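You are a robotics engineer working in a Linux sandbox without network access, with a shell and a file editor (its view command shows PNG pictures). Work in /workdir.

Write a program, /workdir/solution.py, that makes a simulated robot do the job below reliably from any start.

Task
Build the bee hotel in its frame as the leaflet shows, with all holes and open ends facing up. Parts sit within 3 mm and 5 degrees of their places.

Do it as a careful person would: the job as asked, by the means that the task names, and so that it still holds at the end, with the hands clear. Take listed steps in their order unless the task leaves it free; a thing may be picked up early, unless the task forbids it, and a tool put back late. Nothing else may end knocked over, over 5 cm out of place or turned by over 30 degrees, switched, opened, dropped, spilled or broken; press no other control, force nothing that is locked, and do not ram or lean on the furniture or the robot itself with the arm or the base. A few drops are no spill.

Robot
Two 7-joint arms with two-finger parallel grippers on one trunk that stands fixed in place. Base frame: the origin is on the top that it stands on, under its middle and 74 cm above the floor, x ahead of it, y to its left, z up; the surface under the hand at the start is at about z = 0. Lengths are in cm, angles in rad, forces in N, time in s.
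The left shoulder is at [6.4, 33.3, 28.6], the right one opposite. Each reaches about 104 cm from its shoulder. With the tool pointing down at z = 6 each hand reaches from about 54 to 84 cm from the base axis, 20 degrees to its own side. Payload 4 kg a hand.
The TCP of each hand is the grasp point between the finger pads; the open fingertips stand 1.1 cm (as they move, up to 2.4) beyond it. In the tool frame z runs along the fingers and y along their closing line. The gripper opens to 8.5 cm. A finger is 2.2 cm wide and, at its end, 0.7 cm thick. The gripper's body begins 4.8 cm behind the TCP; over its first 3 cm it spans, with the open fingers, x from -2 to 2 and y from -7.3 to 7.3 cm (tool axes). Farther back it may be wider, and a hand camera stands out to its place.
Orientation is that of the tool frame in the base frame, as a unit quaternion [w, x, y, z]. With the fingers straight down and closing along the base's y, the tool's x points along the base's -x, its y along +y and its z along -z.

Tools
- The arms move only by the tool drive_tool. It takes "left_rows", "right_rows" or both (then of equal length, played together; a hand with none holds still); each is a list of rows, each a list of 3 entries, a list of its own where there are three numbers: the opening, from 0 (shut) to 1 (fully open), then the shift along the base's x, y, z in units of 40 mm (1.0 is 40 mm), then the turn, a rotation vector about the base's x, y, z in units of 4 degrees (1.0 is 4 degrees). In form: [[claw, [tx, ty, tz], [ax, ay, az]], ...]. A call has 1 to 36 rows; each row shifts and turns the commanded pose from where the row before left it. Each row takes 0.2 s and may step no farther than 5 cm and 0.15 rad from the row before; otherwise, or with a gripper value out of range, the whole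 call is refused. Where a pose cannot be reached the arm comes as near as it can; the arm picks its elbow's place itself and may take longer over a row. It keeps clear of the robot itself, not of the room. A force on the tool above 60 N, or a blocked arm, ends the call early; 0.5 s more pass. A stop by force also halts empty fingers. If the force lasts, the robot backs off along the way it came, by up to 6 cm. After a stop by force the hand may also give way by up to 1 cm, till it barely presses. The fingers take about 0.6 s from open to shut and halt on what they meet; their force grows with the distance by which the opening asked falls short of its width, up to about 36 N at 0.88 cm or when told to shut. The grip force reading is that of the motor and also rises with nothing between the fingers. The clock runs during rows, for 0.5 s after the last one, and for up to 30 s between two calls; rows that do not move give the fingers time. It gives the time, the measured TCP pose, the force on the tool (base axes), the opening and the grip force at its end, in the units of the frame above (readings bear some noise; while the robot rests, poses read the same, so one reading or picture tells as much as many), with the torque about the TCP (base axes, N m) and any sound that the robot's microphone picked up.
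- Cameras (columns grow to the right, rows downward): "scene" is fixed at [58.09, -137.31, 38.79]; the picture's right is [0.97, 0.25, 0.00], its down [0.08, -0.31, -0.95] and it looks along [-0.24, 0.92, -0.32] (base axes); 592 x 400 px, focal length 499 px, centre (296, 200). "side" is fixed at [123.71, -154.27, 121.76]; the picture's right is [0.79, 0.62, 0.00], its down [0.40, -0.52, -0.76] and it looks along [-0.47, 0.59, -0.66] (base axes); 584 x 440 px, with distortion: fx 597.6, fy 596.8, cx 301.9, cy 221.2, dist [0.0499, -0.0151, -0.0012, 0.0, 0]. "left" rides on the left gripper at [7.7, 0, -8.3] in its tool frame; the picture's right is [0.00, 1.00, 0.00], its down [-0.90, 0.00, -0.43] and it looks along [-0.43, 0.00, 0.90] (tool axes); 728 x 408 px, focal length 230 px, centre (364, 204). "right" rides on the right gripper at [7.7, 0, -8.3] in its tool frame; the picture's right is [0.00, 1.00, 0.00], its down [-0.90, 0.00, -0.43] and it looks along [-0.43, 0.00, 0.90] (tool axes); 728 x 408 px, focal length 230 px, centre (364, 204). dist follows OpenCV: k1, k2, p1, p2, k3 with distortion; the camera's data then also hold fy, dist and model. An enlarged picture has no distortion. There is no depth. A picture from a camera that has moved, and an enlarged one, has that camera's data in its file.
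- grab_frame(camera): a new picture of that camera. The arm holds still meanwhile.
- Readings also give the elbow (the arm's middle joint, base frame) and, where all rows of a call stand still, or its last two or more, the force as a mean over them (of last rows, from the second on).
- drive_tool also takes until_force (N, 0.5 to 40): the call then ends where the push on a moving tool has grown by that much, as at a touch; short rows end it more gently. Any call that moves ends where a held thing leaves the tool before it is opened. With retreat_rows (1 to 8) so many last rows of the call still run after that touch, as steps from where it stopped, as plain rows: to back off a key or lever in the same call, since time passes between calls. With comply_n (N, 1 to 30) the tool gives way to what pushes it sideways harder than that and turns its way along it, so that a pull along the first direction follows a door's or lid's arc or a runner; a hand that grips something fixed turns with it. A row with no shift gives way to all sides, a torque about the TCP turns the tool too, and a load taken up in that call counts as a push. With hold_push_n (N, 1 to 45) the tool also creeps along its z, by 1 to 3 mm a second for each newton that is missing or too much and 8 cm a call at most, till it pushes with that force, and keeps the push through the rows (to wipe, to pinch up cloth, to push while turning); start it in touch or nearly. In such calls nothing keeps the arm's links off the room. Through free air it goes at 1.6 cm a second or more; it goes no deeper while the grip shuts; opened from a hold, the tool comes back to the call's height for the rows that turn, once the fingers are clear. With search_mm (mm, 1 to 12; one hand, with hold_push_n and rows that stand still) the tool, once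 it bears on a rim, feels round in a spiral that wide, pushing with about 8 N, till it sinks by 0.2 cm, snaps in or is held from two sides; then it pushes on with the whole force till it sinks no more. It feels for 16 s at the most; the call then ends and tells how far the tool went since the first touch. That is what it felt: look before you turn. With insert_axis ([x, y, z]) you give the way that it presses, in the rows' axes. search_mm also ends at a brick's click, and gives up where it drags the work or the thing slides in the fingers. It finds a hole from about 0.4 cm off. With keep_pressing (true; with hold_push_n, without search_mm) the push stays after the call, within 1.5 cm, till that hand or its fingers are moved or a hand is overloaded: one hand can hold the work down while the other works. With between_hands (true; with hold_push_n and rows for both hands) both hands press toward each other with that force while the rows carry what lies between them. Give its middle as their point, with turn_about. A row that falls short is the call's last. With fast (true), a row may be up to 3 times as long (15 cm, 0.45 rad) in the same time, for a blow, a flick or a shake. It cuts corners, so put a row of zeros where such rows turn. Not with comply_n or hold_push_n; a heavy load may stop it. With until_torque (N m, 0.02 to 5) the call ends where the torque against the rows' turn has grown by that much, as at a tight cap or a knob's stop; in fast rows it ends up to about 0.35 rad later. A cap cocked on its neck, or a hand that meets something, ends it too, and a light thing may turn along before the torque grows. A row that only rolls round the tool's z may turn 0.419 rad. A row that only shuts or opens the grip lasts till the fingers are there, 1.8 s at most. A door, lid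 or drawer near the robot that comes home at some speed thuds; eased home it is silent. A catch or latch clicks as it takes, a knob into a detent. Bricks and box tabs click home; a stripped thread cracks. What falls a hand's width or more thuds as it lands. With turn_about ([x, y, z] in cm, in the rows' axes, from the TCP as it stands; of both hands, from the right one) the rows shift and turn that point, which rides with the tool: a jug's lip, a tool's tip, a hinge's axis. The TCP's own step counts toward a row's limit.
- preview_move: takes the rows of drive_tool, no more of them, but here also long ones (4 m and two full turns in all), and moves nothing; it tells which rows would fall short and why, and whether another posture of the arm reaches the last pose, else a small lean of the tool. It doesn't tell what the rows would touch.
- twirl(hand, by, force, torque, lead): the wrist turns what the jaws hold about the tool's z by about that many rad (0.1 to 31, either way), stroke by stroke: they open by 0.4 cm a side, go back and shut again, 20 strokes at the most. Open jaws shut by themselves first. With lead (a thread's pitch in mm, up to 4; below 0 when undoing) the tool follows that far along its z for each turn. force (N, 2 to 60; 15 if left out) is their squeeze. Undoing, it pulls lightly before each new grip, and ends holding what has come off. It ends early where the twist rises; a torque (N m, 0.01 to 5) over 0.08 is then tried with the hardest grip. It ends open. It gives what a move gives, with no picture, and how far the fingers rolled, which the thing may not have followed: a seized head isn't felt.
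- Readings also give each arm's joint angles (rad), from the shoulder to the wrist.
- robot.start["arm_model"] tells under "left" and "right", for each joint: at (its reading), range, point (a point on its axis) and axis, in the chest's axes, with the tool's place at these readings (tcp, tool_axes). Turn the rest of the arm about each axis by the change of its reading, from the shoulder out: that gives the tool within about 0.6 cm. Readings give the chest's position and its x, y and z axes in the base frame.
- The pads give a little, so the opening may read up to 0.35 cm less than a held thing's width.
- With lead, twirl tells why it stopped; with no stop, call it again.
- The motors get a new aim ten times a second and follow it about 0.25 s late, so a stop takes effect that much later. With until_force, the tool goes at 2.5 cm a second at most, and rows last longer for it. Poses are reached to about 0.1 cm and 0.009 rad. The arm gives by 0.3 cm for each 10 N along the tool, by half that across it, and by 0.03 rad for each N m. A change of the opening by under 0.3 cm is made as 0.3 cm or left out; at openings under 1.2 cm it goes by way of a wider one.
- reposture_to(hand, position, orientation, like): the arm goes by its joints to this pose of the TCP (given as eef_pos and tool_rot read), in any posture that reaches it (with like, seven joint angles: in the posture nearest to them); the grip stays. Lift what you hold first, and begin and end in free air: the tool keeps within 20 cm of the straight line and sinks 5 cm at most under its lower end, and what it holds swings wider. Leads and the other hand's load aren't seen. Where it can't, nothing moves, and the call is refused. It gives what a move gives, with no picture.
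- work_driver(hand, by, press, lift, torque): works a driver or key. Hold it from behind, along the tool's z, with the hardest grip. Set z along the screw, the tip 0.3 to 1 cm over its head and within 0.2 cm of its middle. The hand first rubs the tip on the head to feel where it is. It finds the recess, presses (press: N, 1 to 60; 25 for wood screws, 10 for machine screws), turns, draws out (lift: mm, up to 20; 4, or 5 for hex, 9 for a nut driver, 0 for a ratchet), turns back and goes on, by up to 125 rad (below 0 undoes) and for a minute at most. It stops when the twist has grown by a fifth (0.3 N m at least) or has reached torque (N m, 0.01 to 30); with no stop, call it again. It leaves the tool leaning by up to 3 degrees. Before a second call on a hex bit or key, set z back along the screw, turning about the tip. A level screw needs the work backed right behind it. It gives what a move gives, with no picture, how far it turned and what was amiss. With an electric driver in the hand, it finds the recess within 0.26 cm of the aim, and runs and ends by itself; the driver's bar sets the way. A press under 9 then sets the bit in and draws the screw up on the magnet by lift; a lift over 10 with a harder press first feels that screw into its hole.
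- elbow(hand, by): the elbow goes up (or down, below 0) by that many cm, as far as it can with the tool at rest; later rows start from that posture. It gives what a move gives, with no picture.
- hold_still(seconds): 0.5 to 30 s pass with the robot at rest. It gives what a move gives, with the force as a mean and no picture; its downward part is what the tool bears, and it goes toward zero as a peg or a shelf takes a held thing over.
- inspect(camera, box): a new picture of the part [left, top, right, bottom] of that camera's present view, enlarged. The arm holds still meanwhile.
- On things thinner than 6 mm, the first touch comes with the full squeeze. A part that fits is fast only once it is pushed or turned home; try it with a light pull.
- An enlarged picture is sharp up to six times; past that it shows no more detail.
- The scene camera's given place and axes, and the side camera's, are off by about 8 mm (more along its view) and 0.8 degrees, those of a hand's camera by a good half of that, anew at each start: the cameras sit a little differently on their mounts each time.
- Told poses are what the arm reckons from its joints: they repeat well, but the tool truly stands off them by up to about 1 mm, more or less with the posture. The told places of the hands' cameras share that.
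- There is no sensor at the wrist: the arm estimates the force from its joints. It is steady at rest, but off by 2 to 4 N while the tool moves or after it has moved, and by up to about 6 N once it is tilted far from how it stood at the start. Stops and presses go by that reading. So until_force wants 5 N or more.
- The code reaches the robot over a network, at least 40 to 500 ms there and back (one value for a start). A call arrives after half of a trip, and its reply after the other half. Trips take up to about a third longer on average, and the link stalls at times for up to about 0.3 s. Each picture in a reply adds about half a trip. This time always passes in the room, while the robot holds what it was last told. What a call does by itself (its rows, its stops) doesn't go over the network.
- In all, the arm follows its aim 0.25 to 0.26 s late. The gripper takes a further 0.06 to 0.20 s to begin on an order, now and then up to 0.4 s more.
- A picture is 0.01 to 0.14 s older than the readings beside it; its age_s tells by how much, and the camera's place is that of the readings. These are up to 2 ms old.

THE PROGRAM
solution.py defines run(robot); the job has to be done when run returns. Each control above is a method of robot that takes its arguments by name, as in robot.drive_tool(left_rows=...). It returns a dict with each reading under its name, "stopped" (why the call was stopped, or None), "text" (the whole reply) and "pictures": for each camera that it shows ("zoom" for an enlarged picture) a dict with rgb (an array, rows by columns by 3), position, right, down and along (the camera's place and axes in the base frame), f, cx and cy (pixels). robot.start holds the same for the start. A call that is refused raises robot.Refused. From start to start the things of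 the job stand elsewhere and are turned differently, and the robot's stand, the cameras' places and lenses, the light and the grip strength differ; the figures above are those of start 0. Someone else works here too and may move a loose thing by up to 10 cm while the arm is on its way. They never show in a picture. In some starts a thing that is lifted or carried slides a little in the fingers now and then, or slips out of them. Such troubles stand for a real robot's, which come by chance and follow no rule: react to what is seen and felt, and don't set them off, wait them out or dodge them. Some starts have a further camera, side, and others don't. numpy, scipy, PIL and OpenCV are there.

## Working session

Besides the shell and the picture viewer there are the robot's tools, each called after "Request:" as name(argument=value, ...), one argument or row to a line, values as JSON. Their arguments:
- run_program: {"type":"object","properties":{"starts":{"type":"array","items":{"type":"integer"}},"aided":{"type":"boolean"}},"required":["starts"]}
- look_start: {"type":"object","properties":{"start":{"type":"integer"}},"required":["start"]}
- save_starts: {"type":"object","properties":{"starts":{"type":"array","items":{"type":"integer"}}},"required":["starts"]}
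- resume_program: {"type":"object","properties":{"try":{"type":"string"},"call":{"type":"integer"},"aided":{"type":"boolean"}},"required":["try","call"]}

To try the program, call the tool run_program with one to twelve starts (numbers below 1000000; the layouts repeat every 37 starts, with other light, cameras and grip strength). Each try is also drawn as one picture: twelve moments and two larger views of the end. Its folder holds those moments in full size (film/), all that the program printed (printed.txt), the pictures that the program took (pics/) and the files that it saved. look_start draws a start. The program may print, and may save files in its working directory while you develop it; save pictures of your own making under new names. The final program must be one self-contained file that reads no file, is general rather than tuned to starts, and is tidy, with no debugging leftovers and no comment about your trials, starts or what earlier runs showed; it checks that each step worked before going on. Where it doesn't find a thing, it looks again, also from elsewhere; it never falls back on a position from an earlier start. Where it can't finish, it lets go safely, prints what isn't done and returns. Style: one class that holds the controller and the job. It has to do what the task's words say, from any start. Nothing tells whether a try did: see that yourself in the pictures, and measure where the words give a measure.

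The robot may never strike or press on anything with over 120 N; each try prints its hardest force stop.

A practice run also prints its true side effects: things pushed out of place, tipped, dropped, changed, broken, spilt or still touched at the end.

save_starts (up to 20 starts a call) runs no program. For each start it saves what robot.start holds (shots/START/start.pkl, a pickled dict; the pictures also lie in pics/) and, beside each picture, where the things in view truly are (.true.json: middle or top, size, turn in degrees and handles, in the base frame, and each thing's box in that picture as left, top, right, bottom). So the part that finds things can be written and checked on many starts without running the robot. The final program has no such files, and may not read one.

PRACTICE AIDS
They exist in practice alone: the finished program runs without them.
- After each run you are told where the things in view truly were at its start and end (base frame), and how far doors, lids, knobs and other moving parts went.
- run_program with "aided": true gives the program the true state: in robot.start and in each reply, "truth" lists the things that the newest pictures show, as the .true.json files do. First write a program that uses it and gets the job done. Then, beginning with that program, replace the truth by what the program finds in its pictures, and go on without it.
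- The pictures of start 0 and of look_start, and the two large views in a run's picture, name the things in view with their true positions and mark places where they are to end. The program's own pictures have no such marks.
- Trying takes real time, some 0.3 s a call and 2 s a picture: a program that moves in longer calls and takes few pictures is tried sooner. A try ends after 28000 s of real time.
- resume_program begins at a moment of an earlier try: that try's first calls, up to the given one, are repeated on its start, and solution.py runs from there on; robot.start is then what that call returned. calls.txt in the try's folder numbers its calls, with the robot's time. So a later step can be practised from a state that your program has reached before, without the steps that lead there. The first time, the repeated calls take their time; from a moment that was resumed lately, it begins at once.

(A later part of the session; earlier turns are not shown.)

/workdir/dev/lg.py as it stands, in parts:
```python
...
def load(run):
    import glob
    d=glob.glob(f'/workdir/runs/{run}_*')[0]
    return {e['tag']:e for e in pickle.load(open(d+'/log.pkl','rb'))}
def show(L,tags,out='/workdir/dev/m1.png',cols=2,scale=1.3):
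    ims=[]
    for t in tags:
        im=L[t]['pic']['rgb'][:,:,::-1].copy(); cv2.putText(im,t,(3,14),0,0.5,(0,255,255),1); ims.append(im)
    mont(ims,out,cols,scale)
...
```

View /workdir/dev/m1.png

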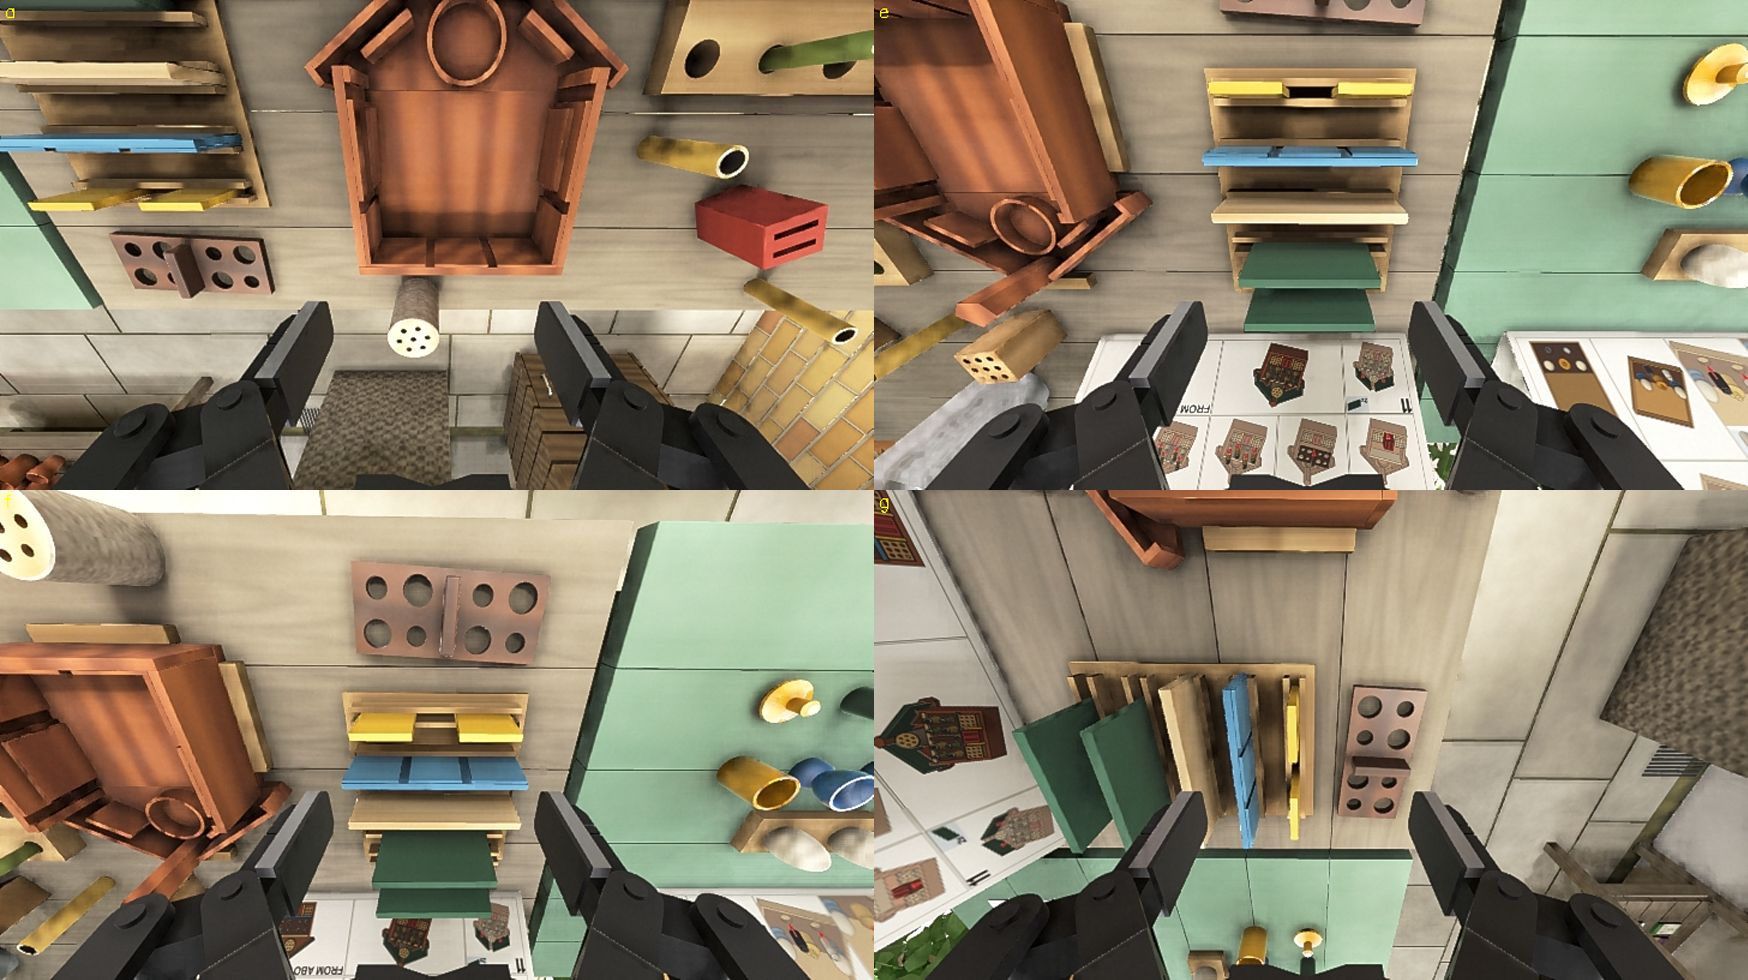

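```bash
cd /workdir; cat > dev/truth.py <<'E'
import json,glob,pickle,numpy as np
def truth(s):
    T={}
    for f in glob.glob(f'/workdir/shots/{s%37}/pics/*.true.json'):
        for t in json.load(open(f))['things']: T[(t['name'],tuple(t['centre']))]=t
    return list(T.values())
E
python3 - <<'E'
import sys; sys.path.insert(0,'dev')
from truth import *
for s in range(20):
    d=pickle.load(open(f'shots/{s}/start.pkl','rb')); T=truth(s)
    b=[t for t in T if 'grooved' in t['name']]; 
    P=np.array([t['centre'] for t in T]); 
    print(s,d['left_eef_pos'],d['right_eef_pos'],d['right_tool_rot'],len(T),b[0]['centre'] if b else None,P.min(0)[:2],P.max(0)[:2], sorted({t['name'] for t in T}-{'grooved shelf board','plain shelf board','divider board','drilled block','roof board','lacewing block','cane plate','thick bamboo cane','thin bamboo cane'}))
print(d.keys()); print(d['arm_model']['right'])
E
```

```text
0 [45.09, -9.05, 27.38] [36.68, -55.05, 34.93] [0.001, 0.0, 1.0, 0.0] 16 [41.5, -79.0, 3.6] [ 17.6 -83.7] [ 58.9 -10.7] []
1 [45.57, -6.38, 36.33] [17.37, -66.01, 33.49] [0.0, 0.0, 1.0, 0.0] 16 [41.5, -79.0, 3.6] [ 13.9 -83.7] [ 60.6 -15.6] []
2 [45.64, -5.77, 36.32] [6.81, -80.51, 28.33] [0.0, 0.001, 1.0, 0.0] 16 [31.5, -79.0, 3.6] [ 15.  -83.7] [46.8 -2.6] []
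3 [37.29, -5.11, 27.56] [17.02, -66.24, 34.85] [0.0, 0.0, 1.0, 0.0] 16 [41.5, -79.0, 3.6] [ 15.4 -84.7] [55.7 -0.9] []
4 [45.9, -2.98, 36.28] [38.67, -48.52, 35.78] [0.001, 0.001, 1.0, 0.001] 16 [41.5, -79.0, 3.6] [ 13.8 -83.7] [ 56.6 -12.5] []
5 [45.5, -6.65, 36.3] [39.58, -53.95, 34.98] [-0.001, -0.001, 1.0, 0.0] 16 [41.5, -79.0, 3.6] [ 23.6 -83.7] [57.4 -3.2] []
6 [53.87, -7.12, 32.05] [7.03, -80.55, 29.92] [0.0, 0.0, 1.0, 0.0] 16 [36.5, -84.0, 3.6] [ 11.6 -88.7] [51.5 -6.6] []
7 [45.25, -8.17, 31.65] [20.61, -78.09, 28.52] [0.0, 0.0, 1.0, 0.0] 16 [41.5, -79.0, 3.6] [ 12.5 -83.7] [58.1 -7.9] []
8 [36.9, -7.39, 34.47] [17.23, -66.16, 35.29] [0.001, -0.001, 1.0, -0.001] 16 [41.5, -79.0, 3.6] [ 10.2 -83.7] [57.6 -2.7] []
9 [45.97, -1.47, 36.34] [16.63, -66.28, 32.25] [-0.001, 0.0, 1.0, -0.001] 16 [31.5, -79.0, 3.6] [ 13.6 -83.7] [47.9 -4.9] []
10 [45.99, -0.78, 36.28] [20.61, -78.13, 29.61] [0.0, 0.0, 1.0, 0.0] 16 [41.5, -84.0, 3.6] [ 15.3 -88.7] [ 56.4 -11.5] []
11 [45.93, -2.02, 36.3] [20.84, -78.17, 30.14] [0.0, -0.001, 1.0, -0.001] 16 [41.5, -79.0, 3.6] [ 11.5 -83.7] [55.7 -3.5] []
12 [45.85, -3.05, 36.37] [20.96, -78.12, 29.2] [0.0, 0.001, 1.0, 0.0] 16 [41.5, -79.0, 3.6] [ 17.3 -83.7] [55.8 -8.4] []
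13 [54.28, -2.09, 28.63] [20.92, -78.17, 26.59] [0.0, 0.0, 1.0, 0.0] 16 [41.5, -79.0, 3.6] [ 14.6 -83.7] [56.8 -9.3] []
14 [45.84, -3.24, 36.32] [6.43, -80.17, 30.82] [-0.001, 0.002, 1.0, -0.001] 16 [31.5, -84.0, 3.6] [  4.9 -88.7] [48.8 -7.9] []
15 [54.2, -3.86, 29.52] [20.85, -78.17, 29.36] [0.0, 0.0, 1.0, 0.0] 16 [36.5, -74.0, 3.6] [ 16.5 -78.7] [51.4  5.6] []
16 [45.85, -3.79, 36.12] [20.57, -78.1, 28.13] [0.0, 0.0, 1.0, 0.0] 16 [36.5, -74.0, 3.6] [  6.3 -78.7] [51.8  0. ] []
17 [53.58, -9.14, 25.61] [20.82, -78.15, 30.24] [0.0, 0.0, 1.0, 0.0] 16 [36.5, -79.0, 3.6] [  6.1 -83.7] [ 52.3 -14.2] []
18 [45.29, -8.32, 31.24] [20.57, -78.12, 29.33] [0.0, 0.0, 1.0, 0.0] 16 [41.5, -79.0, 3.6] [ 26.5 -83.7] [56.  1.] []
19 [45.95, -2.77, 36.28] [20.92, -78.17, 29.31] [0.0, -0.001, 1.0, 0.0] 16 [41.5, -79.0, 3.6] [ 18.4 -84.7] [57.7 -5.7] []
dict_keys(['stopped', 'text', 't', 'left_eef_pos', 'left_tool_rot', 'left_force', 'left_ft_torque', 'left_finger_gap', 'left_grip_force', 'left_joint angles', 'left_elbow', 'right_eef_pos', 'right_tool_rot', 'right_force', 'right_ft_torque', 'right_finger_gap', 'right_grip_force', 'right_joint angles', 'right_elbow', 'chest position', 'chest axes', 'pictures', 'arm_model'])
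{'at': [-0.77615, 0.47351, 0.76917, 1.39871, -0.3276, 1.39871, -1.59523], 'range': [[-3.05433, 3.05433], [-2.19911, 2.19911], [-3.05433, 3.05433], [0.03491, 2.53073], [-3.05433, 3.05433], [-2.04204, 2.04204], [-3.05433, 3.05433]], 'point': [[6.0, -33.0, -12.83], [5.62, -33.38, 0.0], [12.02, -40.56, 18.73], [19.47, -47.23, 37.25], [20.6, -67.71, 33.49], [20.89, -78.15, 31.69], [20.9, -78.16, 14.94]], 'axis': [[0.0, 0.0, 1.0], [0.7006, 0.7136, 0.0], [-0.3254, 0.3195, -0.89], [0.9451, 0.0791, -0.3172], [-0.0252, 0.985, 0.1704], [0.9997, 0.0256, -0.0001], [0.0001, 0.0008, 1.0]], 'slides': [False, False, False, False, False, False, False], 'tcp': [20.9, -78.17, 0.74], 'tool_axes': [[-1.0, -0.0012, 0.0001], [-0.0012, 1.0, -0.0008], [-0.0001, -0.0008, -1.0]]}
```

```bash
mkdir -p /workdir/src; cd /workdir; cat > src/a_geometry.py <<'E'
"""Builds the bee hotel in its frame with the right arm and its hand camera.

Lengths are in cm, angles in degrees, and poses are 4 x 4 matrices in the base frame.
Every thing is known by an edge model that is fitted to the hand camera's pictures.
"""
from types import SimpleNamespace

import cv2
import numpy as np
from scipy.spatial.transform import Rotation

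UP = np.array([0.0, 0.0, 1.0])


# ---------------------------------------------------------------- poses

def unit(vectors):
    return vectors / np.maximum(np.linalg.norm(vectors, axis=-1, keepdims=True), 1e-9)


def dot(a, b):
    return np.sum(a * b, axis=-1)


def pose(shift=(0, 0, 0), turn=(0, 0, 0)):
    """Pose from a shift and a rotation vector."""
    matrix = np.eye(4)
    matrix[:3, :3] = Rotation.from_rotvec(np.radians(turn)).as_matrix()
    matrix[:3, 3] = shift
    return matrix


def level(x=0.0, y=0.0, z=0.0, yaw=0.0):
    return pose((x, y, z), (0, 0, yaw))


def inverse(matrix):
    return np.linalg.inv(matrix)


def apply(matrix, points):
    return np.asarray(points, float) @ matrix[:3, :3].T + matrix[:3, 3]


def difference(start, end):
    """Shift and rotation vector, in base axes, that lead from one pose to another."""
    turn = Rotation.from_matrix(end[:3, :3] @ start[:3, :3].T).as_rotvec()
    return end[:3, 3] - start[:3, 3], np.degrees(turn)


def nudged(matrix, shift=(0, 0, 0), turn=(0, 0, 0)):
    """The pose shifted, and turned about its own origin, in base axes."""
    result = pose(turn=turn) @ matrix
    result[:3, 3] = matrix[:3, 3] + shift
    return result


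def heading(vector):
    return np.degrees(np.arctan2(vector[1], vector[0]))


def direction(angle):
    return np.array([np.cos(np.radians(angle)), np.sin(np.radians(angle)), 0.0])


def tilt(matrix):
    return np.degrees(np.arccos(np.clip(matrix[2, 2], -1, 1)))


# ---------------------------------------------------------------- edge models
# An edge sample is a row of 13 numbers: point, tangent, the normals of the two faces
# that meet there, and the radius by which the edge is rounded about that point.
# A solid is a convex body given by its corners and its faces' planes.

def rectangle(x0, x1, y0, y1):
    return [(x0, y0), (x1, y0), (x1, y1), (x0, y1)]


def solid(outline, bottom, top):
    """Upright prism on a convex outline."""
    outline = np.array(outline, float)
    sides = np.roll(outline, -1, axis=0) - outline
    if np.sum(outline[:, 0] * sides[:, 1] - outline[:, 1] * sides[:, 0]) < 0:
        return solid(outline[::-1], bottom, top)
    walls = unit(np.c_[sides[:, 1], -sides[:, 0], np.zeros(len(sides))])
    corners = np.vstack([np.c_[outline, np.full(len(outline), z)] for z in (bottom, top)])
    return SimpleNamespace(corners=corners, normals=np.vstack([walls, UP, -UP]),
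                           offsets=np.r_[dot(walls[:, :2], outline), top, -bottom])


def disc(radius, bottom, top):
    return solid([radius * direction(a)[:2] for a in range(0, 360, 30)], bottom, top)


def straight_edge(start, end, first, second, rounding=0.0):
    length = np.linalg.norm(end - start)
    margin = min(0.25, 0.3 * length) / length
    steps = np.linspace(margin, 1 - margin, max(2, int(length / 0.35)))
    points = start + steps[:, None] * (end - start) - rounding * (first + second)
    rest = np.r_[unit(np.cross(first, second)), first, second, rounding]
    return np.c_[points, np.tile(rest, (len(points), 1))]


def solid_edges(body, rounding=0.0, foot=True):
    count = len(body.corners) // 2
    low, high, walls = body.corners[:count], body.corners[count:], body.normals[:count]
    edges = []
    for i in range(count):
        edges.append(straight_edge(high[i - 1], high[i], walls[i - 1], UP, rounding))
        edges.append(straight_edge(low[i], high[i], walls[i - 1], walls[i], rounding))
        if foot:
            edges.append(straight_edge(low[i - 1], low[i], walls[i - 1], -UP, rounding))
    return np.vstack(edges)


def rim(x, y, z, radius, hole=False, face=UP):
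    """Circular edge of a level face."""
    angles = np.linspace(0, 360, max(10, int(radius * 18)), endpoint=False)
    outward = np.array([direction(a) for a in angles])
    walls = -outward if hole else outward
    return np.c_[(x, y, z) + radius * outward, np.cross(walls, face), walls,
                 np.tile(np.r_[face, 0.0], (len(angles), 1))]


def flanks(radius, height):
    """The two outlines of an upright cylinder: edges without faces, rounded about its axis."""
    return np.array([[0, 0, z, 0, 0, sign, 0, 0, 0, 0, 0, 0, radius]
                     for z in np.arange(0.3, height - 0.2, 0.35) for sign in (1, -1)], float)


def inside(solids, points):
    return np.any([np.all(points @ s.normals.T < s.offsets, axis=1) for s in solids], axis=0)


def outer_edges(solids, **options):
    """Edges of joined solids, without those along which two of them meet."""
    edges = np.vstack([solid_edges(s, **options) for s in solids])
    first, second = edges[:, 6:9], edges[:, 9:12]
    corner = edges[:, :3] + edges[:, 12:] * (first + second)
    across = 0.04 * (first - second)
    return edges[~(inside(solids, corner + across) | inside(solids, corner - across))]


def hidden(solids, points, eye):
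    """Which points the solids hide from the eye."""
    result = np.zeros(len(points), bool)
    for body in solids:
        room = body.offsets - 0.05 - points @ body.normals.T
        rate = (eye - points) @ body.normals.T
        steps = room / np.where(rate == 0, 1e-12, rate)
        enter = np.where(rate < 0, steps, 0).max(axis=1)
        leave = np.where(rate >= 0, steps, 1).min(axis=1)
        result |= enter < leave
    return result
E
cat > src/b_models.py <<'E'


# ---------------------------------------------------------------- the kit
# A part's origin is the middle of its foot; z is up and the fingers close along y.
# The frame's origin is under the middle of its bottom wall's outer face; x points away
# from the gable.

FLOOR, WALL_TOP, LEDGE_TOP, RAIL_TOP, RING_TOP = 1.21, 7.2, 5.54, 4.16, 2.77
RING_X, APEX_X, ROOF_PITCH = -19.168, -26.065, 35.0
PLATE_THICKNESS, CANE_HEIGHT = 1.0, 8.92
THICK_HOLES = [(-1.856, -2.81), (1.856, 2.81), (-1.856, 6.323), (1.856, -6.323)]
THIN_HOLES = [(x, -y) for x, y in THICK_HOLES]


def roof_axes(side):
    """Axes at the gable's tip with x along one roof; y points inward for side -1."""
    return level(APEX_X, yaw=side * (90 - ROOF_PITCH))


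def frame_shape():
    solids = [solid(rectangle(-0.88, 0, -9.624, 9.624), 0, WALL_TOP),
              solid(rectangle(-1.184, -0.88, -2.485, 2.485), FLOOR, WALL_TOP),
              solid([(-26.059, 0), (-24.732, 1.9), (-23.331, 0.954), (-23.331, -0.954),
                     (-24.732, -1.9)], FLOOR, 10.01)]
    for side in (-1, 1):
        walls = [(-16.856, -0.88, 8.89, 9.624, 0, WALL_TOP),
                 (-6.163, -0.88, 8.437, 8.89, FLOOR, WALL_TOP),
                 (-14.803, -7.275, 8.437, 8.89, FLOOR, WALL_TOP),
                 (-16.856, -15.906, 8.437, 8.89, FLOOR, WALL_TOP),
                 (-1.184, -0.88, 3.401, 8.437, FLOOR, WALL_TOP),
                 (-14.338, -7.725, 7.945, 8.437, FLOOR, LEDGE_TOP)]
        solids += [solid(rectangle(x0, x1, side * y0, side * y1), z0, z1)
                   for x0, x1, y0, y1, z0, z1 in walls]
        rails = [(2.434, 15.003, 0, 0.591, 0), (15.003, 15.54, 0, 1.693, 0),
                 (6.723, 11.221, 1.702, 2.293, FLOOR)]
        for u0, u1, v0, v1, bottom in rails:
            outline = np.c_[rectangle(u0, u1, -side * v0, -side * v1), np.zeros(4)]
            solids.append(solid(apply(roof_axes(side), outline)[:, :2], bottom, RAIL_TOP))
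    edges = np.vstack([outer_edges(solids, foot=False), rim(RING_X, 0, RING_TOP, 3.139),
                       rim(RING_X, 0, RING_TOP, 2.773, hole=True)])
    return SimpleNamespace(name="frame", solids=solids, edges=edges, symmetry=360)


def box_part(name, length, width, height, marks=(), **traits):
    body = solid(rectangle(-length / 2, length / 2, -width / 2, width / 2), 0, height)
    return SimpleNamespace(name=name, solids=[body], edges=np.vstack([solid_edges(body, 0.1), *marks]),
                           length=length, width=width, height=height, symmetry=180, **traits)


def round_part(name, radius, height, marks, **traits):
    edges = np.vstack([flanks(radius, height), rim(0, 0, 0, radius, face=-UP), *marks])
    return SimpleNamespace(name=name, solids=[disc(radius, 0, height)], edges=edges,
                           length=2 * radius, width=2 * radius, height=height, symmetry=0, **traits)


def slot(x0, x1, y0, y1, z):
    """Rim of a rectangular opening in a top face."""
    corners = np.c_[rectangle(x0, x1, y0, y1), np.full(4, z)]
    return np.vstack([straight_edge(a, b, unit(np.cross(UP, b - a)), UP)
                      for a, b in zip(corners, np.roll(corners, -1, axis=0))])


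def grooved_shelf():
    """Its grooves lie on its -y side."""
    shape = box_part("grooved shelf", 17.4, 1.0, 6.0)
    ribs = [solid(rectangle(x0, x1, -0.5, -0.15), 0, 6.0)
            for x0, x1 in ((-8.7, -3.387), (-2.475, 2.475), (3.387, 8.7))]
    shape.solids = [solid(rectangle(-8.7, 8.7, -0.15, 0.5), 0, 6.0), *ribs]
    shape.edges = outer_edges(shape.solids, rounding=0.05)
    shape.symmetry = 360
    return shape


def cane_plate():
    holes = [rim(x, y, PLATE_THICKNESS, radius, hole=True)
             for places, radius in ((THICK_HOLES, 1.262), (THIN_HOLES, 0.911)) for x, y in places]
    solids = [solid(rectangle(-3.695, 3.695, -8.32, 8.32), 0, PLATE_THICKNESS),
              solid(rectangle(-2.945, 2.945, -0.57, 0.57), PLATE_THICKNESS, 3.37)]
    edges = np.vstack([solid_edges(solids[0]), solid_edges(solids[1], 0.1, foot=False), *holes])
    return SimpleNamespace(name="cane plate", solids=solids, edges=edges,
                           length=5.89, width=1.14, height=3.37, symmetry=180)


def cane(name, radius):
    marks = [rim(0, 0, CANE_HEIGHT, radius - 0.09), rim(0, 0, CANE_HEIGHT, radius - 0.32, hole=True)]
    return round_part(name, radius, CANE_HEIGHT, marks)


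FRAME = frame_shape()
GROOVED_SHELF = grooved_shelf()
PLAIN_SHELF = box_part("plain shelf", 17.4, 1.0, 6.0)
DIVIDER = box_part("divider", 5.4, 0.8, 6.0)
DRILLED_BLOCK = box_part("drilled block", 4.8, 4.85, 7.4, [
    rim(1.404 * i, 1.404 * j, 7.4, 0.38, hole=True) for i in (-1, 0, 1) for j in (-1, 0, 1)])
LACEWING_BLOCK = box_part("lacewing block", 4.85, 4.8, 7.4, [
    slot(x - 0.343, x + 0.343, -1.7, 1.7, 7.4) for x in (-1.005, 1.005)])
CANE_PLATE = cane_plate()
THICK_CANE = cane("thick cane", 1.19)
THIN_CANE = cane("thin cane", 0.84)
LOG = round_part("log", 2.687, 7.855, [rim(0, 0, 7.855, 2.687), rim(0, 0, 7.855, 0.332, hole=True)])
ROOF = box_part("roof board", 12.5, 1.0, 8.8)


# ---------------------------------------------------------------- the robot

SHOULDER = np.array([6.0, -33.0, 28.57])
WRIST_BEHIND_TCP = 30.95
WRIST_REACH = (27.0, 71.8)
FULL_GAP = 8.5
TOOL_DOWN = pose(turn=(0, 180, 0))


def fingertip(gap):
    """How far the fingertips stand beyond the TCP."""
    return np.sqrt(5.715 ** 2 - (3.68 - (FULL_GAP - gap) / 2) ** 2) - 3.272


def gripper_solids(gap):
    """The fingers, their links and the palm, in tool axes."""
    tip, pad = fingertip(gap), gap / 2
    solids = [solid(rectangle(-2.2, 2.2, -7.3, 7.3), -12, tip - 6.0)]
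    for side in (-1, 1):
        solids.append(solid(rectangle(-1.25, 1.25, side * (pad - 0.08), side * (pad + 1.4)), tip - 4, tip + 0.1))
        solids.append(solid(rectangle(-2.2, 2.2, side * (pad - 0.08), side * (pad + 4.5)), tip - 6.5, tip - 3.0))
    return solids


def downward(x, y, z, yaw):
    """Tool pose with the fingers straight down and the camera looking along the yaw."""
    return level(x, y, z, yaw) @ TOOL_DOWN


def to_polar(tool):
    """Tool pose as radius, bearing and height about the arm's column, own yaw and lean."""
    offset = tool[:3, 3] - SHOULDER
    bearing = heading(offset)
    turned = level(yaw=-bearing) @ tool @ TOOL_DOWN
    lean = unit(np.cross(UP, turned[:3, 2])) * tilt(turned)
    yaw = heading((pose(turn=-lean) @ turned)[:3, 0]) % 360
    return np.array([np.hypot(*offset[:2]), bearing, tool[2, 3], yaw, *lean[:2]])


def from_polar(polar):
    radius, bearing, height, yaw, *lean = polar
    return level(*SHOULDER[:2], 0, bearing) @ pose((radius, 0, height), (*lean, 0)) @ downward(0, 0, 0, yaw)


def wrist_in_reach(tool):
    wrist = tool[:3, 3] - WRIST_BEHIND_TCP * tool[:3, 2]
    return WRIST_REACH[0] <= np.linalg.norm(wrist - SHOULDER) <= WRIST_REACH[1]


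def leaned_into_reach(tool):
    """The pose, leaning inward or outward just enough for the arm to reach it."""
    bearing, far = heading(tool[:3, 3] - SHOULDER), to_polar(tool)[0] > 45
    axis = direction(bearing + (-90 if far else 90))
    for angle in np.arange(0, 45, 0.5):
        leaned = nudged(tool, turn=angle * axis)
        if wrist_in_reach(leaned):
            return leaned
    return tool
E
cat > src/c_vision.py <<'E'


# ---------------------------------------------------------------- vision
# A view is a picture with its camera's pose; a thing is a shape with its pose.

def thing(shape, where):
    return SimpleNamespace(shape=shape, pose=where)


def project(view, points):
    """Pixel indices and depths of points."""
    local = (points - view.pose[:3, 3]) @ view.pose[:3, :3]
    depth = np.maximum(local[..., 2], 1e-3)
    return view.focal * local[..., :2] / depth[..., None] + view.centre, depth


def sample(image, pixels):
    pixels = pixels.astype(np.float32)
    return cv2.remap(image, pixels[..., 0], pixels[..., 1], cv2.INTER_LINEAR, borderMode=cv2.BORDER_REPLICATE)


def in_sight(view, points, things):
    """Which points lie in the picture and are hidden neither by the things nor by the gripper."""
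    pixels, depth = project(view, points)
    size = np.array(view.image.shape[1::-1])
    seen = (depth > 3) & np.all((pixels > 4) & (pixels < size - 5), axis=1)
    eye = view.pose[:3, 3]
    for other in [view.gripper, *things]:
        if not seen.any():
            break
        outline = project(view, apply(other.pose, np.vstack([s.corners for s in other.shape.solids])))[0]
        near = seen & np.all((pixels > outline.min(axis=0)) & (pixels < outline.max(axis=0)), axis=1)
        if near.any():
            back = inverse(other.pose)
            seen[near] = ~hidden(other.shape.solids, apply(back, points[near]), apply(back, eye))
    return seen


def visible_edges(view, item, things):
    """Points and tangents of the item's edges that the view should show."""
    edges, turn = item.shape.edges, item.pose[:3, :3].T
    points = apply(item.pose, edges[:, :3])
    tangent, first, second = edges[:, 3:6] @ turn, edges[:, 6:9] @ turn, edges[:, 9:12] @ turn
    rounding = edges[:, 12:]
    to_eye = view.pose[:3, 3] - points
    to_eye -= dot(to_eye, tangent)[:, None] * tangent
    sees_first, sees_second = dot(to_eye, first) > 0, dot(to_eye, second) > 0
    faceless = ~edges[:, 6:9].any(axis=1)
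    sine = np.minimum(rounding / np.linalg.norm(to_eye, axis=1, keepdims=True), 1)
    aside = np.cross(tangent, unit(to_eye)) * np.where(sees_second & ~sees_first, -1, 1)[:, None]
    outline = sine * unit(to_eye) + np.sqrt(1 - sine ** 2) * aside
    points = points + rounding * np.where((sees_first & sees_second)[:, None], unit(first + second), outline)
    keep = sees_first | sees_second | faceless
    keep[keep] = in_sight(view, points[keep], [item, *(t for t in things if t is not item)])
    return points[keep], tangent[keep]


def match_edges(view, points, tangents, reach):
    """Looks across each edge, as far as the reach, for a step in colour.

    Gives for each point the plane through the eye in which the step lies, the point's
    distance from that plane, and the step's strength (zero where there is none).
    """
    pixels, depth = project(view, points)
    along = unit(project(view, points + 0.01 * tangents)[0] - pixels)
    across = along[:, ::-1] * (1, -1)
    span = np.maximum(reach * view.focal / depth, 1.5)[:, None]
    limit = np.ceil(min(span.max(), 25)) + 1
    steps = np.arange(-limit, limit + 0.1, 0.5)
    line = pixels[:, None] + steps[None, :, None] * across[:, None]
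    profile = sum(sample(view.image, line + k * along[:, None]) for k in (-1.2, 0, 1.2)) / 3
    slope = np.linalg.norm(profile[:, 2:] - profile[:, :-2], axis=2)
    left, middle, right, steps = slope[:, :-2], slope[:, 1:-1], slope[:, 2:], steps[2:-2]
    peaks = (middle >= left) & (middle > right) & (np.abs(steps) <= span)
    merit = np.sqrt(middle) * peaks * np.exp(-(steps / span) ** 2)
    best = np.arange(len(points)), merit.argmax(axis=1)
    curve = np.minimum(left[best] - 2 * middle[best] + right[best], -1e-6)
    offset = steps[best[1]] + np.clip(0.25 * (left[best] - right[best]) / curve, -0.25, 0.25)
    ray = np.c_[(pixels + offset[:, None] * across - view.centre) / view.focal, np.ones(len(points))]
    planes = unit(np.cross(ray, np.c_[along, np.zeros(len(points))])) @ view.pose[:3, :3].T
    return planes, dot(planes, points - view.pose[:3, 3]), middle[best] * (merit[best] > 0)


def motion_rows(planes, points, about):
    """Change of the points' distances from the planes per shift and turn in a pose's own axes."""
    axes = about[:3, :3]
    return np.c_[planes @ axes, np.radians(np.cross(points - about[:3, 3], planes)) @ axes]


def fit(views, loose, things, reaches, mount_spread=None):
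    """Moves things till their edges lie on those in the views.

    loose lists (thing, spread): the spread is the uncertainty of its present pose, three
    shifts and three turns in its own axes. With mount_spread the cameras' poses are fitted
    too, by a part that all of them share and a small one of each view's own; the shared part
    is returned.
    """
    spreads = [spread for _, spread in loose]
    if mount_spread is not None:
        spreads += [mount_spread] + [[0.03] * 3 + [0.04] * 3] * len(views)
    prior = 1 / np.maximum(np.concatenate(spreads), 1e-5) ** 2
    total, shared = np.zeros(len(prior)), 6 * len(loose)
    for reach in reaches:
        rows, misses, trust = [], [], []
        for v, view in enumerate(views):
            for i, (item, _) in enumerate(loose):
                points, tangents = visible_edges(view, item, things)
                if len(points) < 3:
                    continue
                planes, miss, strength = match_edges(view, points, tangents, reach)
                row = np.zeros((len(points), len(prior)))
                row[:, 6 * i:6 * i + 6] = motion_rows(planes, points, item.pose)
                if mount_spread is not None:
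                    own = shared + 6 * (v + 1)
                    row[:, shared:shared + 6] = row[:, own:own + 6] = -motion_rows(planes, points, view.pose)
                noise = np.hypot(0.06, 0.8 * project(view, points)[1] / view.focal)
                rows.append(row)
                misses.append(miss)
                trust.append(np.clip((strength - 4) / 16, 0, 1) / noise ** 2)
        if not rows:
            break
        rows, misses, trust = np.vstack(rows), np.concatenate(misses), np.concatenate(trust)
        step = np.zeros(len(prior))
        for _ in range(6):
            weighted = rows.T * (trust / (1 + ((misses + rows @ step) / (0.35 * reach)) ** 2))
            step = -np.linalg.solve(weighted @ rows + np.diag(prior), weighted @ misses + prior * total)
        total += step
        steps = step.reshape(-1, 6)
        for (item, _), move in zip(loose, steps):
            item.pose = item.pose @ pose(move[:3], move[3:])
        for view, move in zip(views, steps[len(loose) + 1:]):
            move = move + steps[len(loose)]
            view.pose = view.pose @ pose(move[:3], move[3:])
    return None if mount_spread is None else pose(total[shared:shared + 3], total[shared + 3:shared + 6])


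def support(views, item, things):
    """Share of the item's visible edges that the views confirm, and how many are visible."""
    hits = [np.zeros(0)]
    for view in views:
        points, tangents = visible_edges(view, item, things)
        if len(points):
            _, miss, strength = match_edges(view, points, tangents, 0.15)
            allowed = 0.04 + 0.6 * project(view, points)[1] / view.focal
            hits.append(np.clip((strength - 3) / 6, 0, 1) * (np.abs(miss) < allowed))
    hits = np.concatenate(hits)
    return hits.sum() / max(len(hits), 1), len(hits)


def edge_field(image):
    """Each pixel's edge direction as a doubled-angle vector whose length saturates with contrast."""
    dx, dy = (cv2.Sobel(image, cv2.CV_32F, *order, scale=0.125) for order in ((1, 0), (0, 1)))
    xx, yy, xy = (cv2.transform(a * b, np.ones((1, 3))) for a, b in ((dx, dx), (dy, dy), (dx, dy)))
    return np.dstack([xx - yy, 2 * xy]) / (xx + yy + 50.0)[..., None]


def plan_of_edges(views, height, corner, size, cell):
    """Mean edge field of the views, laid on the level plane at that height."""
    total, weights = np.zeros((size[1], size[0], 2), np.float32), np.full(size[::-1], 0.3, np.float32)
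    grid = np.array([[cell, 0, corner[0]], [0, cell, corner[1]], [0, 0, height], [0, 0, 1]])
    for view in views:
        lens = np.array([[view.focal, 0, view.centre[0]], [0, view.focal, view.centre[1]], [0, 0, 1]])
        warp = lens @ inverse(view.pose)[:3] @ grid
        flags = cv2.INTER_LINEAR | cv2.WARP_INVERSE_MAP
        weight = cv2.warpPerspective(view.usable, warp, size, flags=flags)
        if weight.any():
            flat = cv2.warpPerspective(view.image, warp, size, flags=flags, borderMode=cv2.BORDER_REPLICATE)
            total += edge_field(flat) * weight[..., None]
            weights += weight
    return total / weights[..., None]


def best_matches(plan, corner, cell, points, tangents, yaws, count):
    """The places (score, x, y, yaw) at which level edges fit a plan of edges best."""
    half = int(np.linalg.norm(points[:, :2], axis=1).max() / cell) + 2
    padded = cv2.copyMakeBorder(plan, half, half, half, half, cv2.BORDER_CONSTANT)
    best, best_yaw = np.zeros(plan.shape[:2], np.float32), np.zeros(plan.shape[:2], np.float32)
    for yaw in yaws:
        cells = np.round(apply(level(yaw=yaw), points)[:, :2] / cell).astype(int) + half
        doubled = 2 * (np.arctan2(tangents[:, 1], tangents[:, 0]) + np.radians(yaw))
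        template = np.zeros((2 * half + 1, 2 * half + 1, 2), np.float32)
        np.add.at(template, (cells[:, 1], cells[:, 0]), -np.c_[np.cos(doubled), np.sin(doubled)] / len(points))
        score = cv2.matchTemplate(padded, template, cv2.TM_CCORR)
        best_yaw[score > best] = yaw
        best = np.maximum(best, score)
    matches = []
    for _ in range(count):
        _, score, _, (column, row) = cv2.minMaxLoc(best)
        matches.append((score, corner[0] + column * cell, corner[1] + row * cell, float(best_yaw[row, column])))
        cv2.circle(best, (column, row), int(0.7 / cell), 0, -1)
    return matches


def level_edges(shape, height):
    """Points and tangents of the shape's level edges at that height."""
    edges = shape.edges
    corners = edges[:, :3] + edges[:, 12:] * unit(edges[:, 6:9] + edges[:, 9:12])
    keep = (np.abs(corners[:, 2] - height) < 0.1) & (np.abs(edges[:, 5]) < 0.1)
    return corners[keep], edges[keep, 3:6]
E
cat > src/d_robot.py <<'E'


# ---------------------------------------------------------------- the job

TRAVEL_HEIGHT = 14.5
WORK_AREA = ((-4.0, -96.0), (70.0, 14.0))
STANDING = [1.0, 1.0, 0.0, 0.0, 0.0, 5.0]


class BeeHotel:
    """Drives the right arm, keeps track of the parts and builds them in one by one."""

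    def __init__(self, robot):
        self.robot = robot
        self.reply = robot.start
        self.aim = self.measured()
        self.gap = FULL_GAP
        self.camera_in_tool = inverse(self.aim) @ self.told_pose(robot.start["pictures"]["right"])
        self.mount = np.eye(4)
        self.frame = None
        self.loose, self.built = [], []

    # ------------------------------------------------------------ moving

    def measured(self, hand="right"):
        w, x, y, z = self.reply[hand + "_tool_rot"]
        return pose(self.reply[hand + "_eef_pos"], np.degrees(Rotation.from_quat([x, y, z, w]).as_rotvec()))

    def drive(self, path, **options):
        """Plays the poses as rows; tells whether they ran to their end."""
        rows = []
        for goal in path:
            shift, turn = difference(self.aim, goal)
            rows.append([min(1.0, self.gap / FULL_GAP), (shift / 4).tolist(), (turn / 4).tolist()])
            self.aim = goal
        for first in range(0, len(rows), 36):
            self.reply = self.robot.drive_tool(right_rows=rows[first:first + 36], **options)
            if self.reply["stopped"]:
                self.aim = self.measured()
                return False
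        return True

    def route(self, goals, stride=4.0):
        """Poses that lead through the goals on arcs about the arm's column."""
        path, last = [], self.aim
        for goal in goals:
            start, end = to_polar(last), to_polar(goal)
            fine = [leaned_into_reach(from_polar(start + s * (end - start))) for s in np.linspace(0, 1, 13)[1:-1]]
            fine = [last, *fine, goal]
            moves = [difference(a, b) for a, b in zip(fine, fine[1:])]
            cost = np.r_[0, np.cumsum([max(np.linalg.norm(s) / stride, np.linalg.norm(t) / 7.5, 1e-6)
                                       for s, t in moves])]
            for spent in np.linspace(0, cost[-1], int(cost[-1]) + 2)[1:]:
                i = min(np.searchsorted(cost, spent), len(moves)) - 1
                share = (spent - cost[i]) / (cost[i + 1] - cost[i])
                path.append(nudged(fine[i], share * moves[i][0], share * moves[i][1]))
            last = goal
        return path

    def move(self, *goals, stride=4.0, rest=1, **options):
        return self.drive(self.route(goals, stride) + [goals[-1]] * rest, **options)

    def park_left_arm(self):
        start = self.measured("left")[:3, 3]
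        raised = np.r_[start[:2], 40.0]
        rows = []
        for shift in (raised - start, (42.0, 33.0, 40.0) - raised):
            count = int(np.linalg.norm(shift) / 4) + 1
            rows += [[1.0, (shift / count / 4).tolist(), [0.0, 0.0, 0.0]]] * count
        self.reply = self.robot.drive_tool(left_rows=rows)

    # ------------------------------------------------------------ looking

    @staticmethod
    def told_pose(picture):
        axes = np.column_stack([picture["right"], picture["down"], picture["along"]])
        return pose(picture["position"], np.degrees(Rotation.from_matrix(axes).as_rotvec()))

    def look(self):
        return self.view_of(self.robot.grab_frame(camera="right")["pictures"]["right"])

    def view_of(self, picture):
        told = self.told_pose(picture)
        tool = told @ inverse(self.camera_in_tool)
        view = SimpleNamespace(
            image=cv2.GaussianBlur(picture["rgb"].astype(np.float32), (0, 0), 0.7),
            focal=picture["f"], centre=np.array([picture["cx"], picture["cy"]]) - 0.5,
            pose=told @ self.mount, tool=tool,
            gripper=thing(SimpleNamespace(solids=gripper_solids(self.reply["right_finger_gap"])), tool))
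        rows, columns = np.indices(view.image.shape[:2])[:, 2::4, 2::4]
        rays = unit(np.dstack([columns - view.centre[0], rows - view.centre[1], np.full(rows.shape, view.focal)]))
        points = apply(view.pose, 25 * rays.reshape(-1, 3))
        free = cv2.erode(in_sight(view, points, []).reshape(rows.shape).astype(np.float32), np.ones((5, 5)))
        steepness = np.clip((-rays @ view.pose[2, :3] - 0.5) / 0.35, 0, 1).astype(np.float32)
        view.usable = cv2.resize(free * steepness, view.image.shape[1::-1])
        return view

    def sweep(self, radius=37.0, height=27.0):
        """Views of the whole work area, taken on an arc about the arm's column."""
        views = []
        bearings = np.arange(-82.0, 70.0, 21.0)
        if to_polar(self.aim)[1] > 0:
            bearings = bearings[::-1]
        self.move(leaned_into_reach(nudged(self.aim, UP * max(0.0, height - self.aim[2, 3]))), rest=0)
        for bearing in bearings:
            self.move(from_polar([radius, bearing, height, 90.0, 0.0, 0.0]))
            views.append(self.look())
        return views

    def find_frame(self, views):
        """Finds the frame, looks at it from four sides and calibrates the camera's mount on it."""
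        (corner, far), cell = np.array(WORK_AREA), 0.25
        size = tuple(int(n) for n in (far - corner) / cell)
        plan = cv2.GaussianBlur(plan_of_edges(views, WALL_TOP, corner, size, cell), (0, 0), 0.8)
        points, tangents = level_edges(FRAME, WALL_TOP)
        middle = level(-9.0)
        _, x, y, yaw = best_matches(plan, corner, cell, points - middle[:3, 3], tangents, range(0, 360, 3), 1)[0]
        frame = thing(FRAME, level(x, y, 0, yaw) @ inverse(middle))
        own = []
        for side in sorted(range(0, 360, 90), key=lambda a: (yaw + a - heading(frame.pose[:3, 3] - SHOULDER)) % 360):
            self.move(leaned_into_reach(frame.pose @ level(-12.5, yaw=side) @ downward(-4.0, 0, 21.0, 0)))
            own.append(self.look())
        return frame, own
E
cat > src/z_dev.py <<'E'


import pickle, time
np.set_printoptions(precision=3, suppress=True, linewidth=200)
class Dev(BeeHotel):
    def __init__(self, robot):
        self.log = []; self.tag = ''
        super().__init__(robot)
    def view_of(self, picture):
        v = super().view_of(picture)
        ok, jpg = cv2.imencode('.png', picture['rgb'])
        self.log.append(dict(tag=self.tag, pic={k: w for k, w in picture.items() if k != 'rgb'}, png=jpg, gap=self.reply['right_finger_gap'], mount=self.mount.copy(), cit=self.camera_in_tool,
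                             frame=None if self.frame is None else self.frame.pose.copy(), loose=[(t.shape.name, t.pose.copy()) for t in self.loose], built=[(t.shape.name, t.pose.copy()) for t in self.built]))
        return v
    def drive(self, path, **options):
        ok = super().drive(path, **options); r = self.reply
        s, t = difference(path[-1], self.measured())
        print('   drive', len(path), options or '', 't', r['t'], 'at', r['right_eef_pos'], 'err', s, t.round(2), 'F', r['right_force'], 'gap', r['right_finger_gap'], 'J7', r['right_joint angles'][6], r['stopped'] or '')
        return ok
    def save(self):
        pickle.dump(self.log, open('log.pkl', 'wb'))
def run(robot):
    h = Dev(robot)
    try:
        h.park_left_arm(); h.tag = 'sweep'; v = h.sweep(); h.tag = 'frame'; t = time.time(); f, own = h.find_frame(v); print(f.pose, time.time() - t)
    finally:
        h.save()
E
cat src/[a-dz]_*.py > solution.py; python3 -c "
import solution as s; print(len(s.FRAME.edges), len(s.GROOVED_SHELF.edges), len(s.DRILLED_BLOCK.edges))
import numpy as np
T=s.from_polar([40,-30,20,100,5,-3]); print(s.to_polar(T)); print(s.downward(0,0,0,0))"
```

```text
1383 362 278
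[ 40. -30.  20. 100.   5.  -3.]
[[-1.  0.  0.  0.]
 [ 0.  1.  0.  0.]
 [-0.  0. -1.  0.]
 [ 0.  0.  0.  1.]]
```

Request:
run_program(
  starts=[0],
)

```text
start 0: the program ran to its end; ended at 48 s after 26 calls; force stops 0; side effects: none; picture: runs/010_start0/film.png
truly, at the start (base frame, cm): grooved shelf board middle [41.5, -79.0, 3.6], turned 90.0 degrees; plain shelf board middle [36.5, -79.0, 3.6], turned 90.0 degrees; divider board middle [46.5, -83.7, 3.6], turned 90.0 degrees; drilled block middle [17.6, -18.2, 3.7], turned 24.0 degrees; roof board middle [31.5, -79.0, 5.0], turned 90.0 degrees; divider board middle [46.5, -74.3, 3.6], turned 90.0 degrees; drilled block middle [18.5, -42.2, 3.7], turned -82.0 degrees; roof board middle [26.5, -79.0, 5.0], turned 90.0 degrees; lacewing block middle [49.0, -19.5, 3.7], turned -154.0 degrees; cane plate middle [55.7, -80.1, 1.7], turned 87.0 degrees; thick bamboo cane middle [42.2, -29.8, 4.5], turned -79.0 degrees; thin bamboo cane middle [29.0, -29.5, 4.5], turned 90.0 degrees; thin bamboo cane middle [35.0, -23.7, 4.5], turned 90.0 degrees; thick bamboo cane middle [24.3, -19.0, 4.5], turned -38.0 degrees; thick bamboo cane middle [58.9, -10.7, 4.5], turned 53.0 degrees; thin bamboo cane middle [29.0, -17.9, 4.5], turned 90.0 degrees
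truly, at the end (base frame, cm): grooved shelf board middle [41.5, -79.0, 3.6], turned 90.0 degrees; plain shelf board middle [36.5, -79.0, 3.6], turned 90.0 degrees; divider board middle [46.5, -83.7, 3.6], turned 90.0 degrees; drilled block middle [17.6, -18.2, 3.7], turned 24.0 degrees; roof board middle [31.5, -79.0, 5.0], turned 90.0 degrees; divider board middle [46.5, -74.3, 3.6], turned 90.0 degrees; drilled block middle [18.5, -42.2, 3.7], turned -82.0 degrees; roof board middle [26.5, -79.0, 5.0], turned 90.0 degrees; lacewing block middle [49.0, -19.5, 3.7], turned -154.0 degrees; cane plate middle [55.7, -80.1, 1.7], turned 87.0 degrees; thick bamboo cane middle [42.2, -29.8, 4.5], turned -79.0 degrees; thin bamboo cane middle [29.0, -29.5, 4.5], turned 90.0 degrees; thin bamboo cane middle [35.0, -23.7, 4.5], turned 90.0 degrees; thick bamboo cane middle [24.3, -19.0, 4.5], turned -38.0 degrees; thick bamboo cane middle [58.9, -10.7, 4.5], turned 53.0 degrees; thin bamboo cane middle [29.0, -17.9, 4.5], turned 90.0 degrees
   drive 1  t 5.7 at [36.68, -55.05, 34.93] err [0. 0. 0.] [-0.  0. -0.] F [0.0, -0.2, -0.1] gap 8.53 J7 -2.44 
   drive 9  t 9.1 at [11.23, -69.64, 27.01] err [ 0.081 -0.     0.01 ] [-0.    0.   -0.09] F [-0.5, -3.7, -0.1] gap 8.53 J7 -1.403 
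   drive 5  t 12.2 at [23.89, -65.37, 26.99] err [-0.048 -0.009 -0.01 ] [ 0.08  0.14 -0.29] F [-0.8, -2.3, -1.6] gap 8.53 J7 -1.449 
   drive 5  t 14.5 at [34.33, -56.72, 27.01] err [-0.014  0.063  0.01 ] [-0.26  0.01 -0.1 ] F [-1.0, -4.1, -1.4] gap 8.53 J7 -1.491 
   drive 5  t 16.9 at [40.92, -45.09, 26.98] err [-0.064 -0.044 -0.02 ] [-0.09 -0.07 -0.22] F [-1.4, -2.9, -1.8] gap 8.53 J7 -1.525 
   drive 5  t 19.3 at [42.97, -31.71, 26.97] err [-0.007 -0.001 -0.03 ] [-0.08  0.08 -0.06] F [-0.6, -3.1, -1.0] gap 8.53 J7 -1.56 
   drive 5  t 21.6 at [40.0, -18.53, 26.96] err [-0.059  0.013 -0.04 ] [-0.1   0.06  0.26] F [-0.7, -2.0, -1.2] gap 8.53 J7 -1.592 
   drive 5  t 23.9 at [32.54, -7.32, 27.01] err [-0.076 -0.022  0.01 ] [ 0.04  0.11 -0.05] F [-0.7, -2.0, -3.2] gap 8.53 J7 -1.634 
   drive 5  t 26.4 at [21.61, 0.46, 27.0] err [-0.027 -0.073  0.   ] [-0.05 -0.22 -0.29] F [0.0, -2.8, -1.8] gap 8.53 J7 -1.7 
   drive 22  t 35.6 at [36.93, -49.29, 20.93] err [-0.07 -0.04 -0.07] [ 0.11 -0.11  0.  ] F [2.3, -2.0, -3.3] gap 8.53 J7 -2.525 
   drive 13  t 39.5 at [40.98, -53.27, 20.97] err [-0.02 -0.02 -0.03] [ 0.08  0.08 -0.08] F [-1.8, -0.9, -1.4] gap 8.53 J7 -1.002 
   drive 14  t 43.6 at [44.98, -49.29, 20.9] err [-0.02 -0.04 -0.1 ] [-0.11 -0.23 -0.11] F [-1.9, -2.3, -1.8] gap 8.53 J7 0.304 
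   drive 14  t 47.8 at [40.91, -45.23, 20.96] err [-0.09  0.02 -0.04] [-0.08 -0.08 -0.16] F [-0.1, -3.7, 0.4] gap 8.53 J7 1.677 
[[  1.     0.     0.    53.5 ]
 [  0.     1.     0.   -49.25]
 [  0.     0.     1.     0.  ]
 [  0.     0.     0.     1.  ]] 21.52220320701599
```

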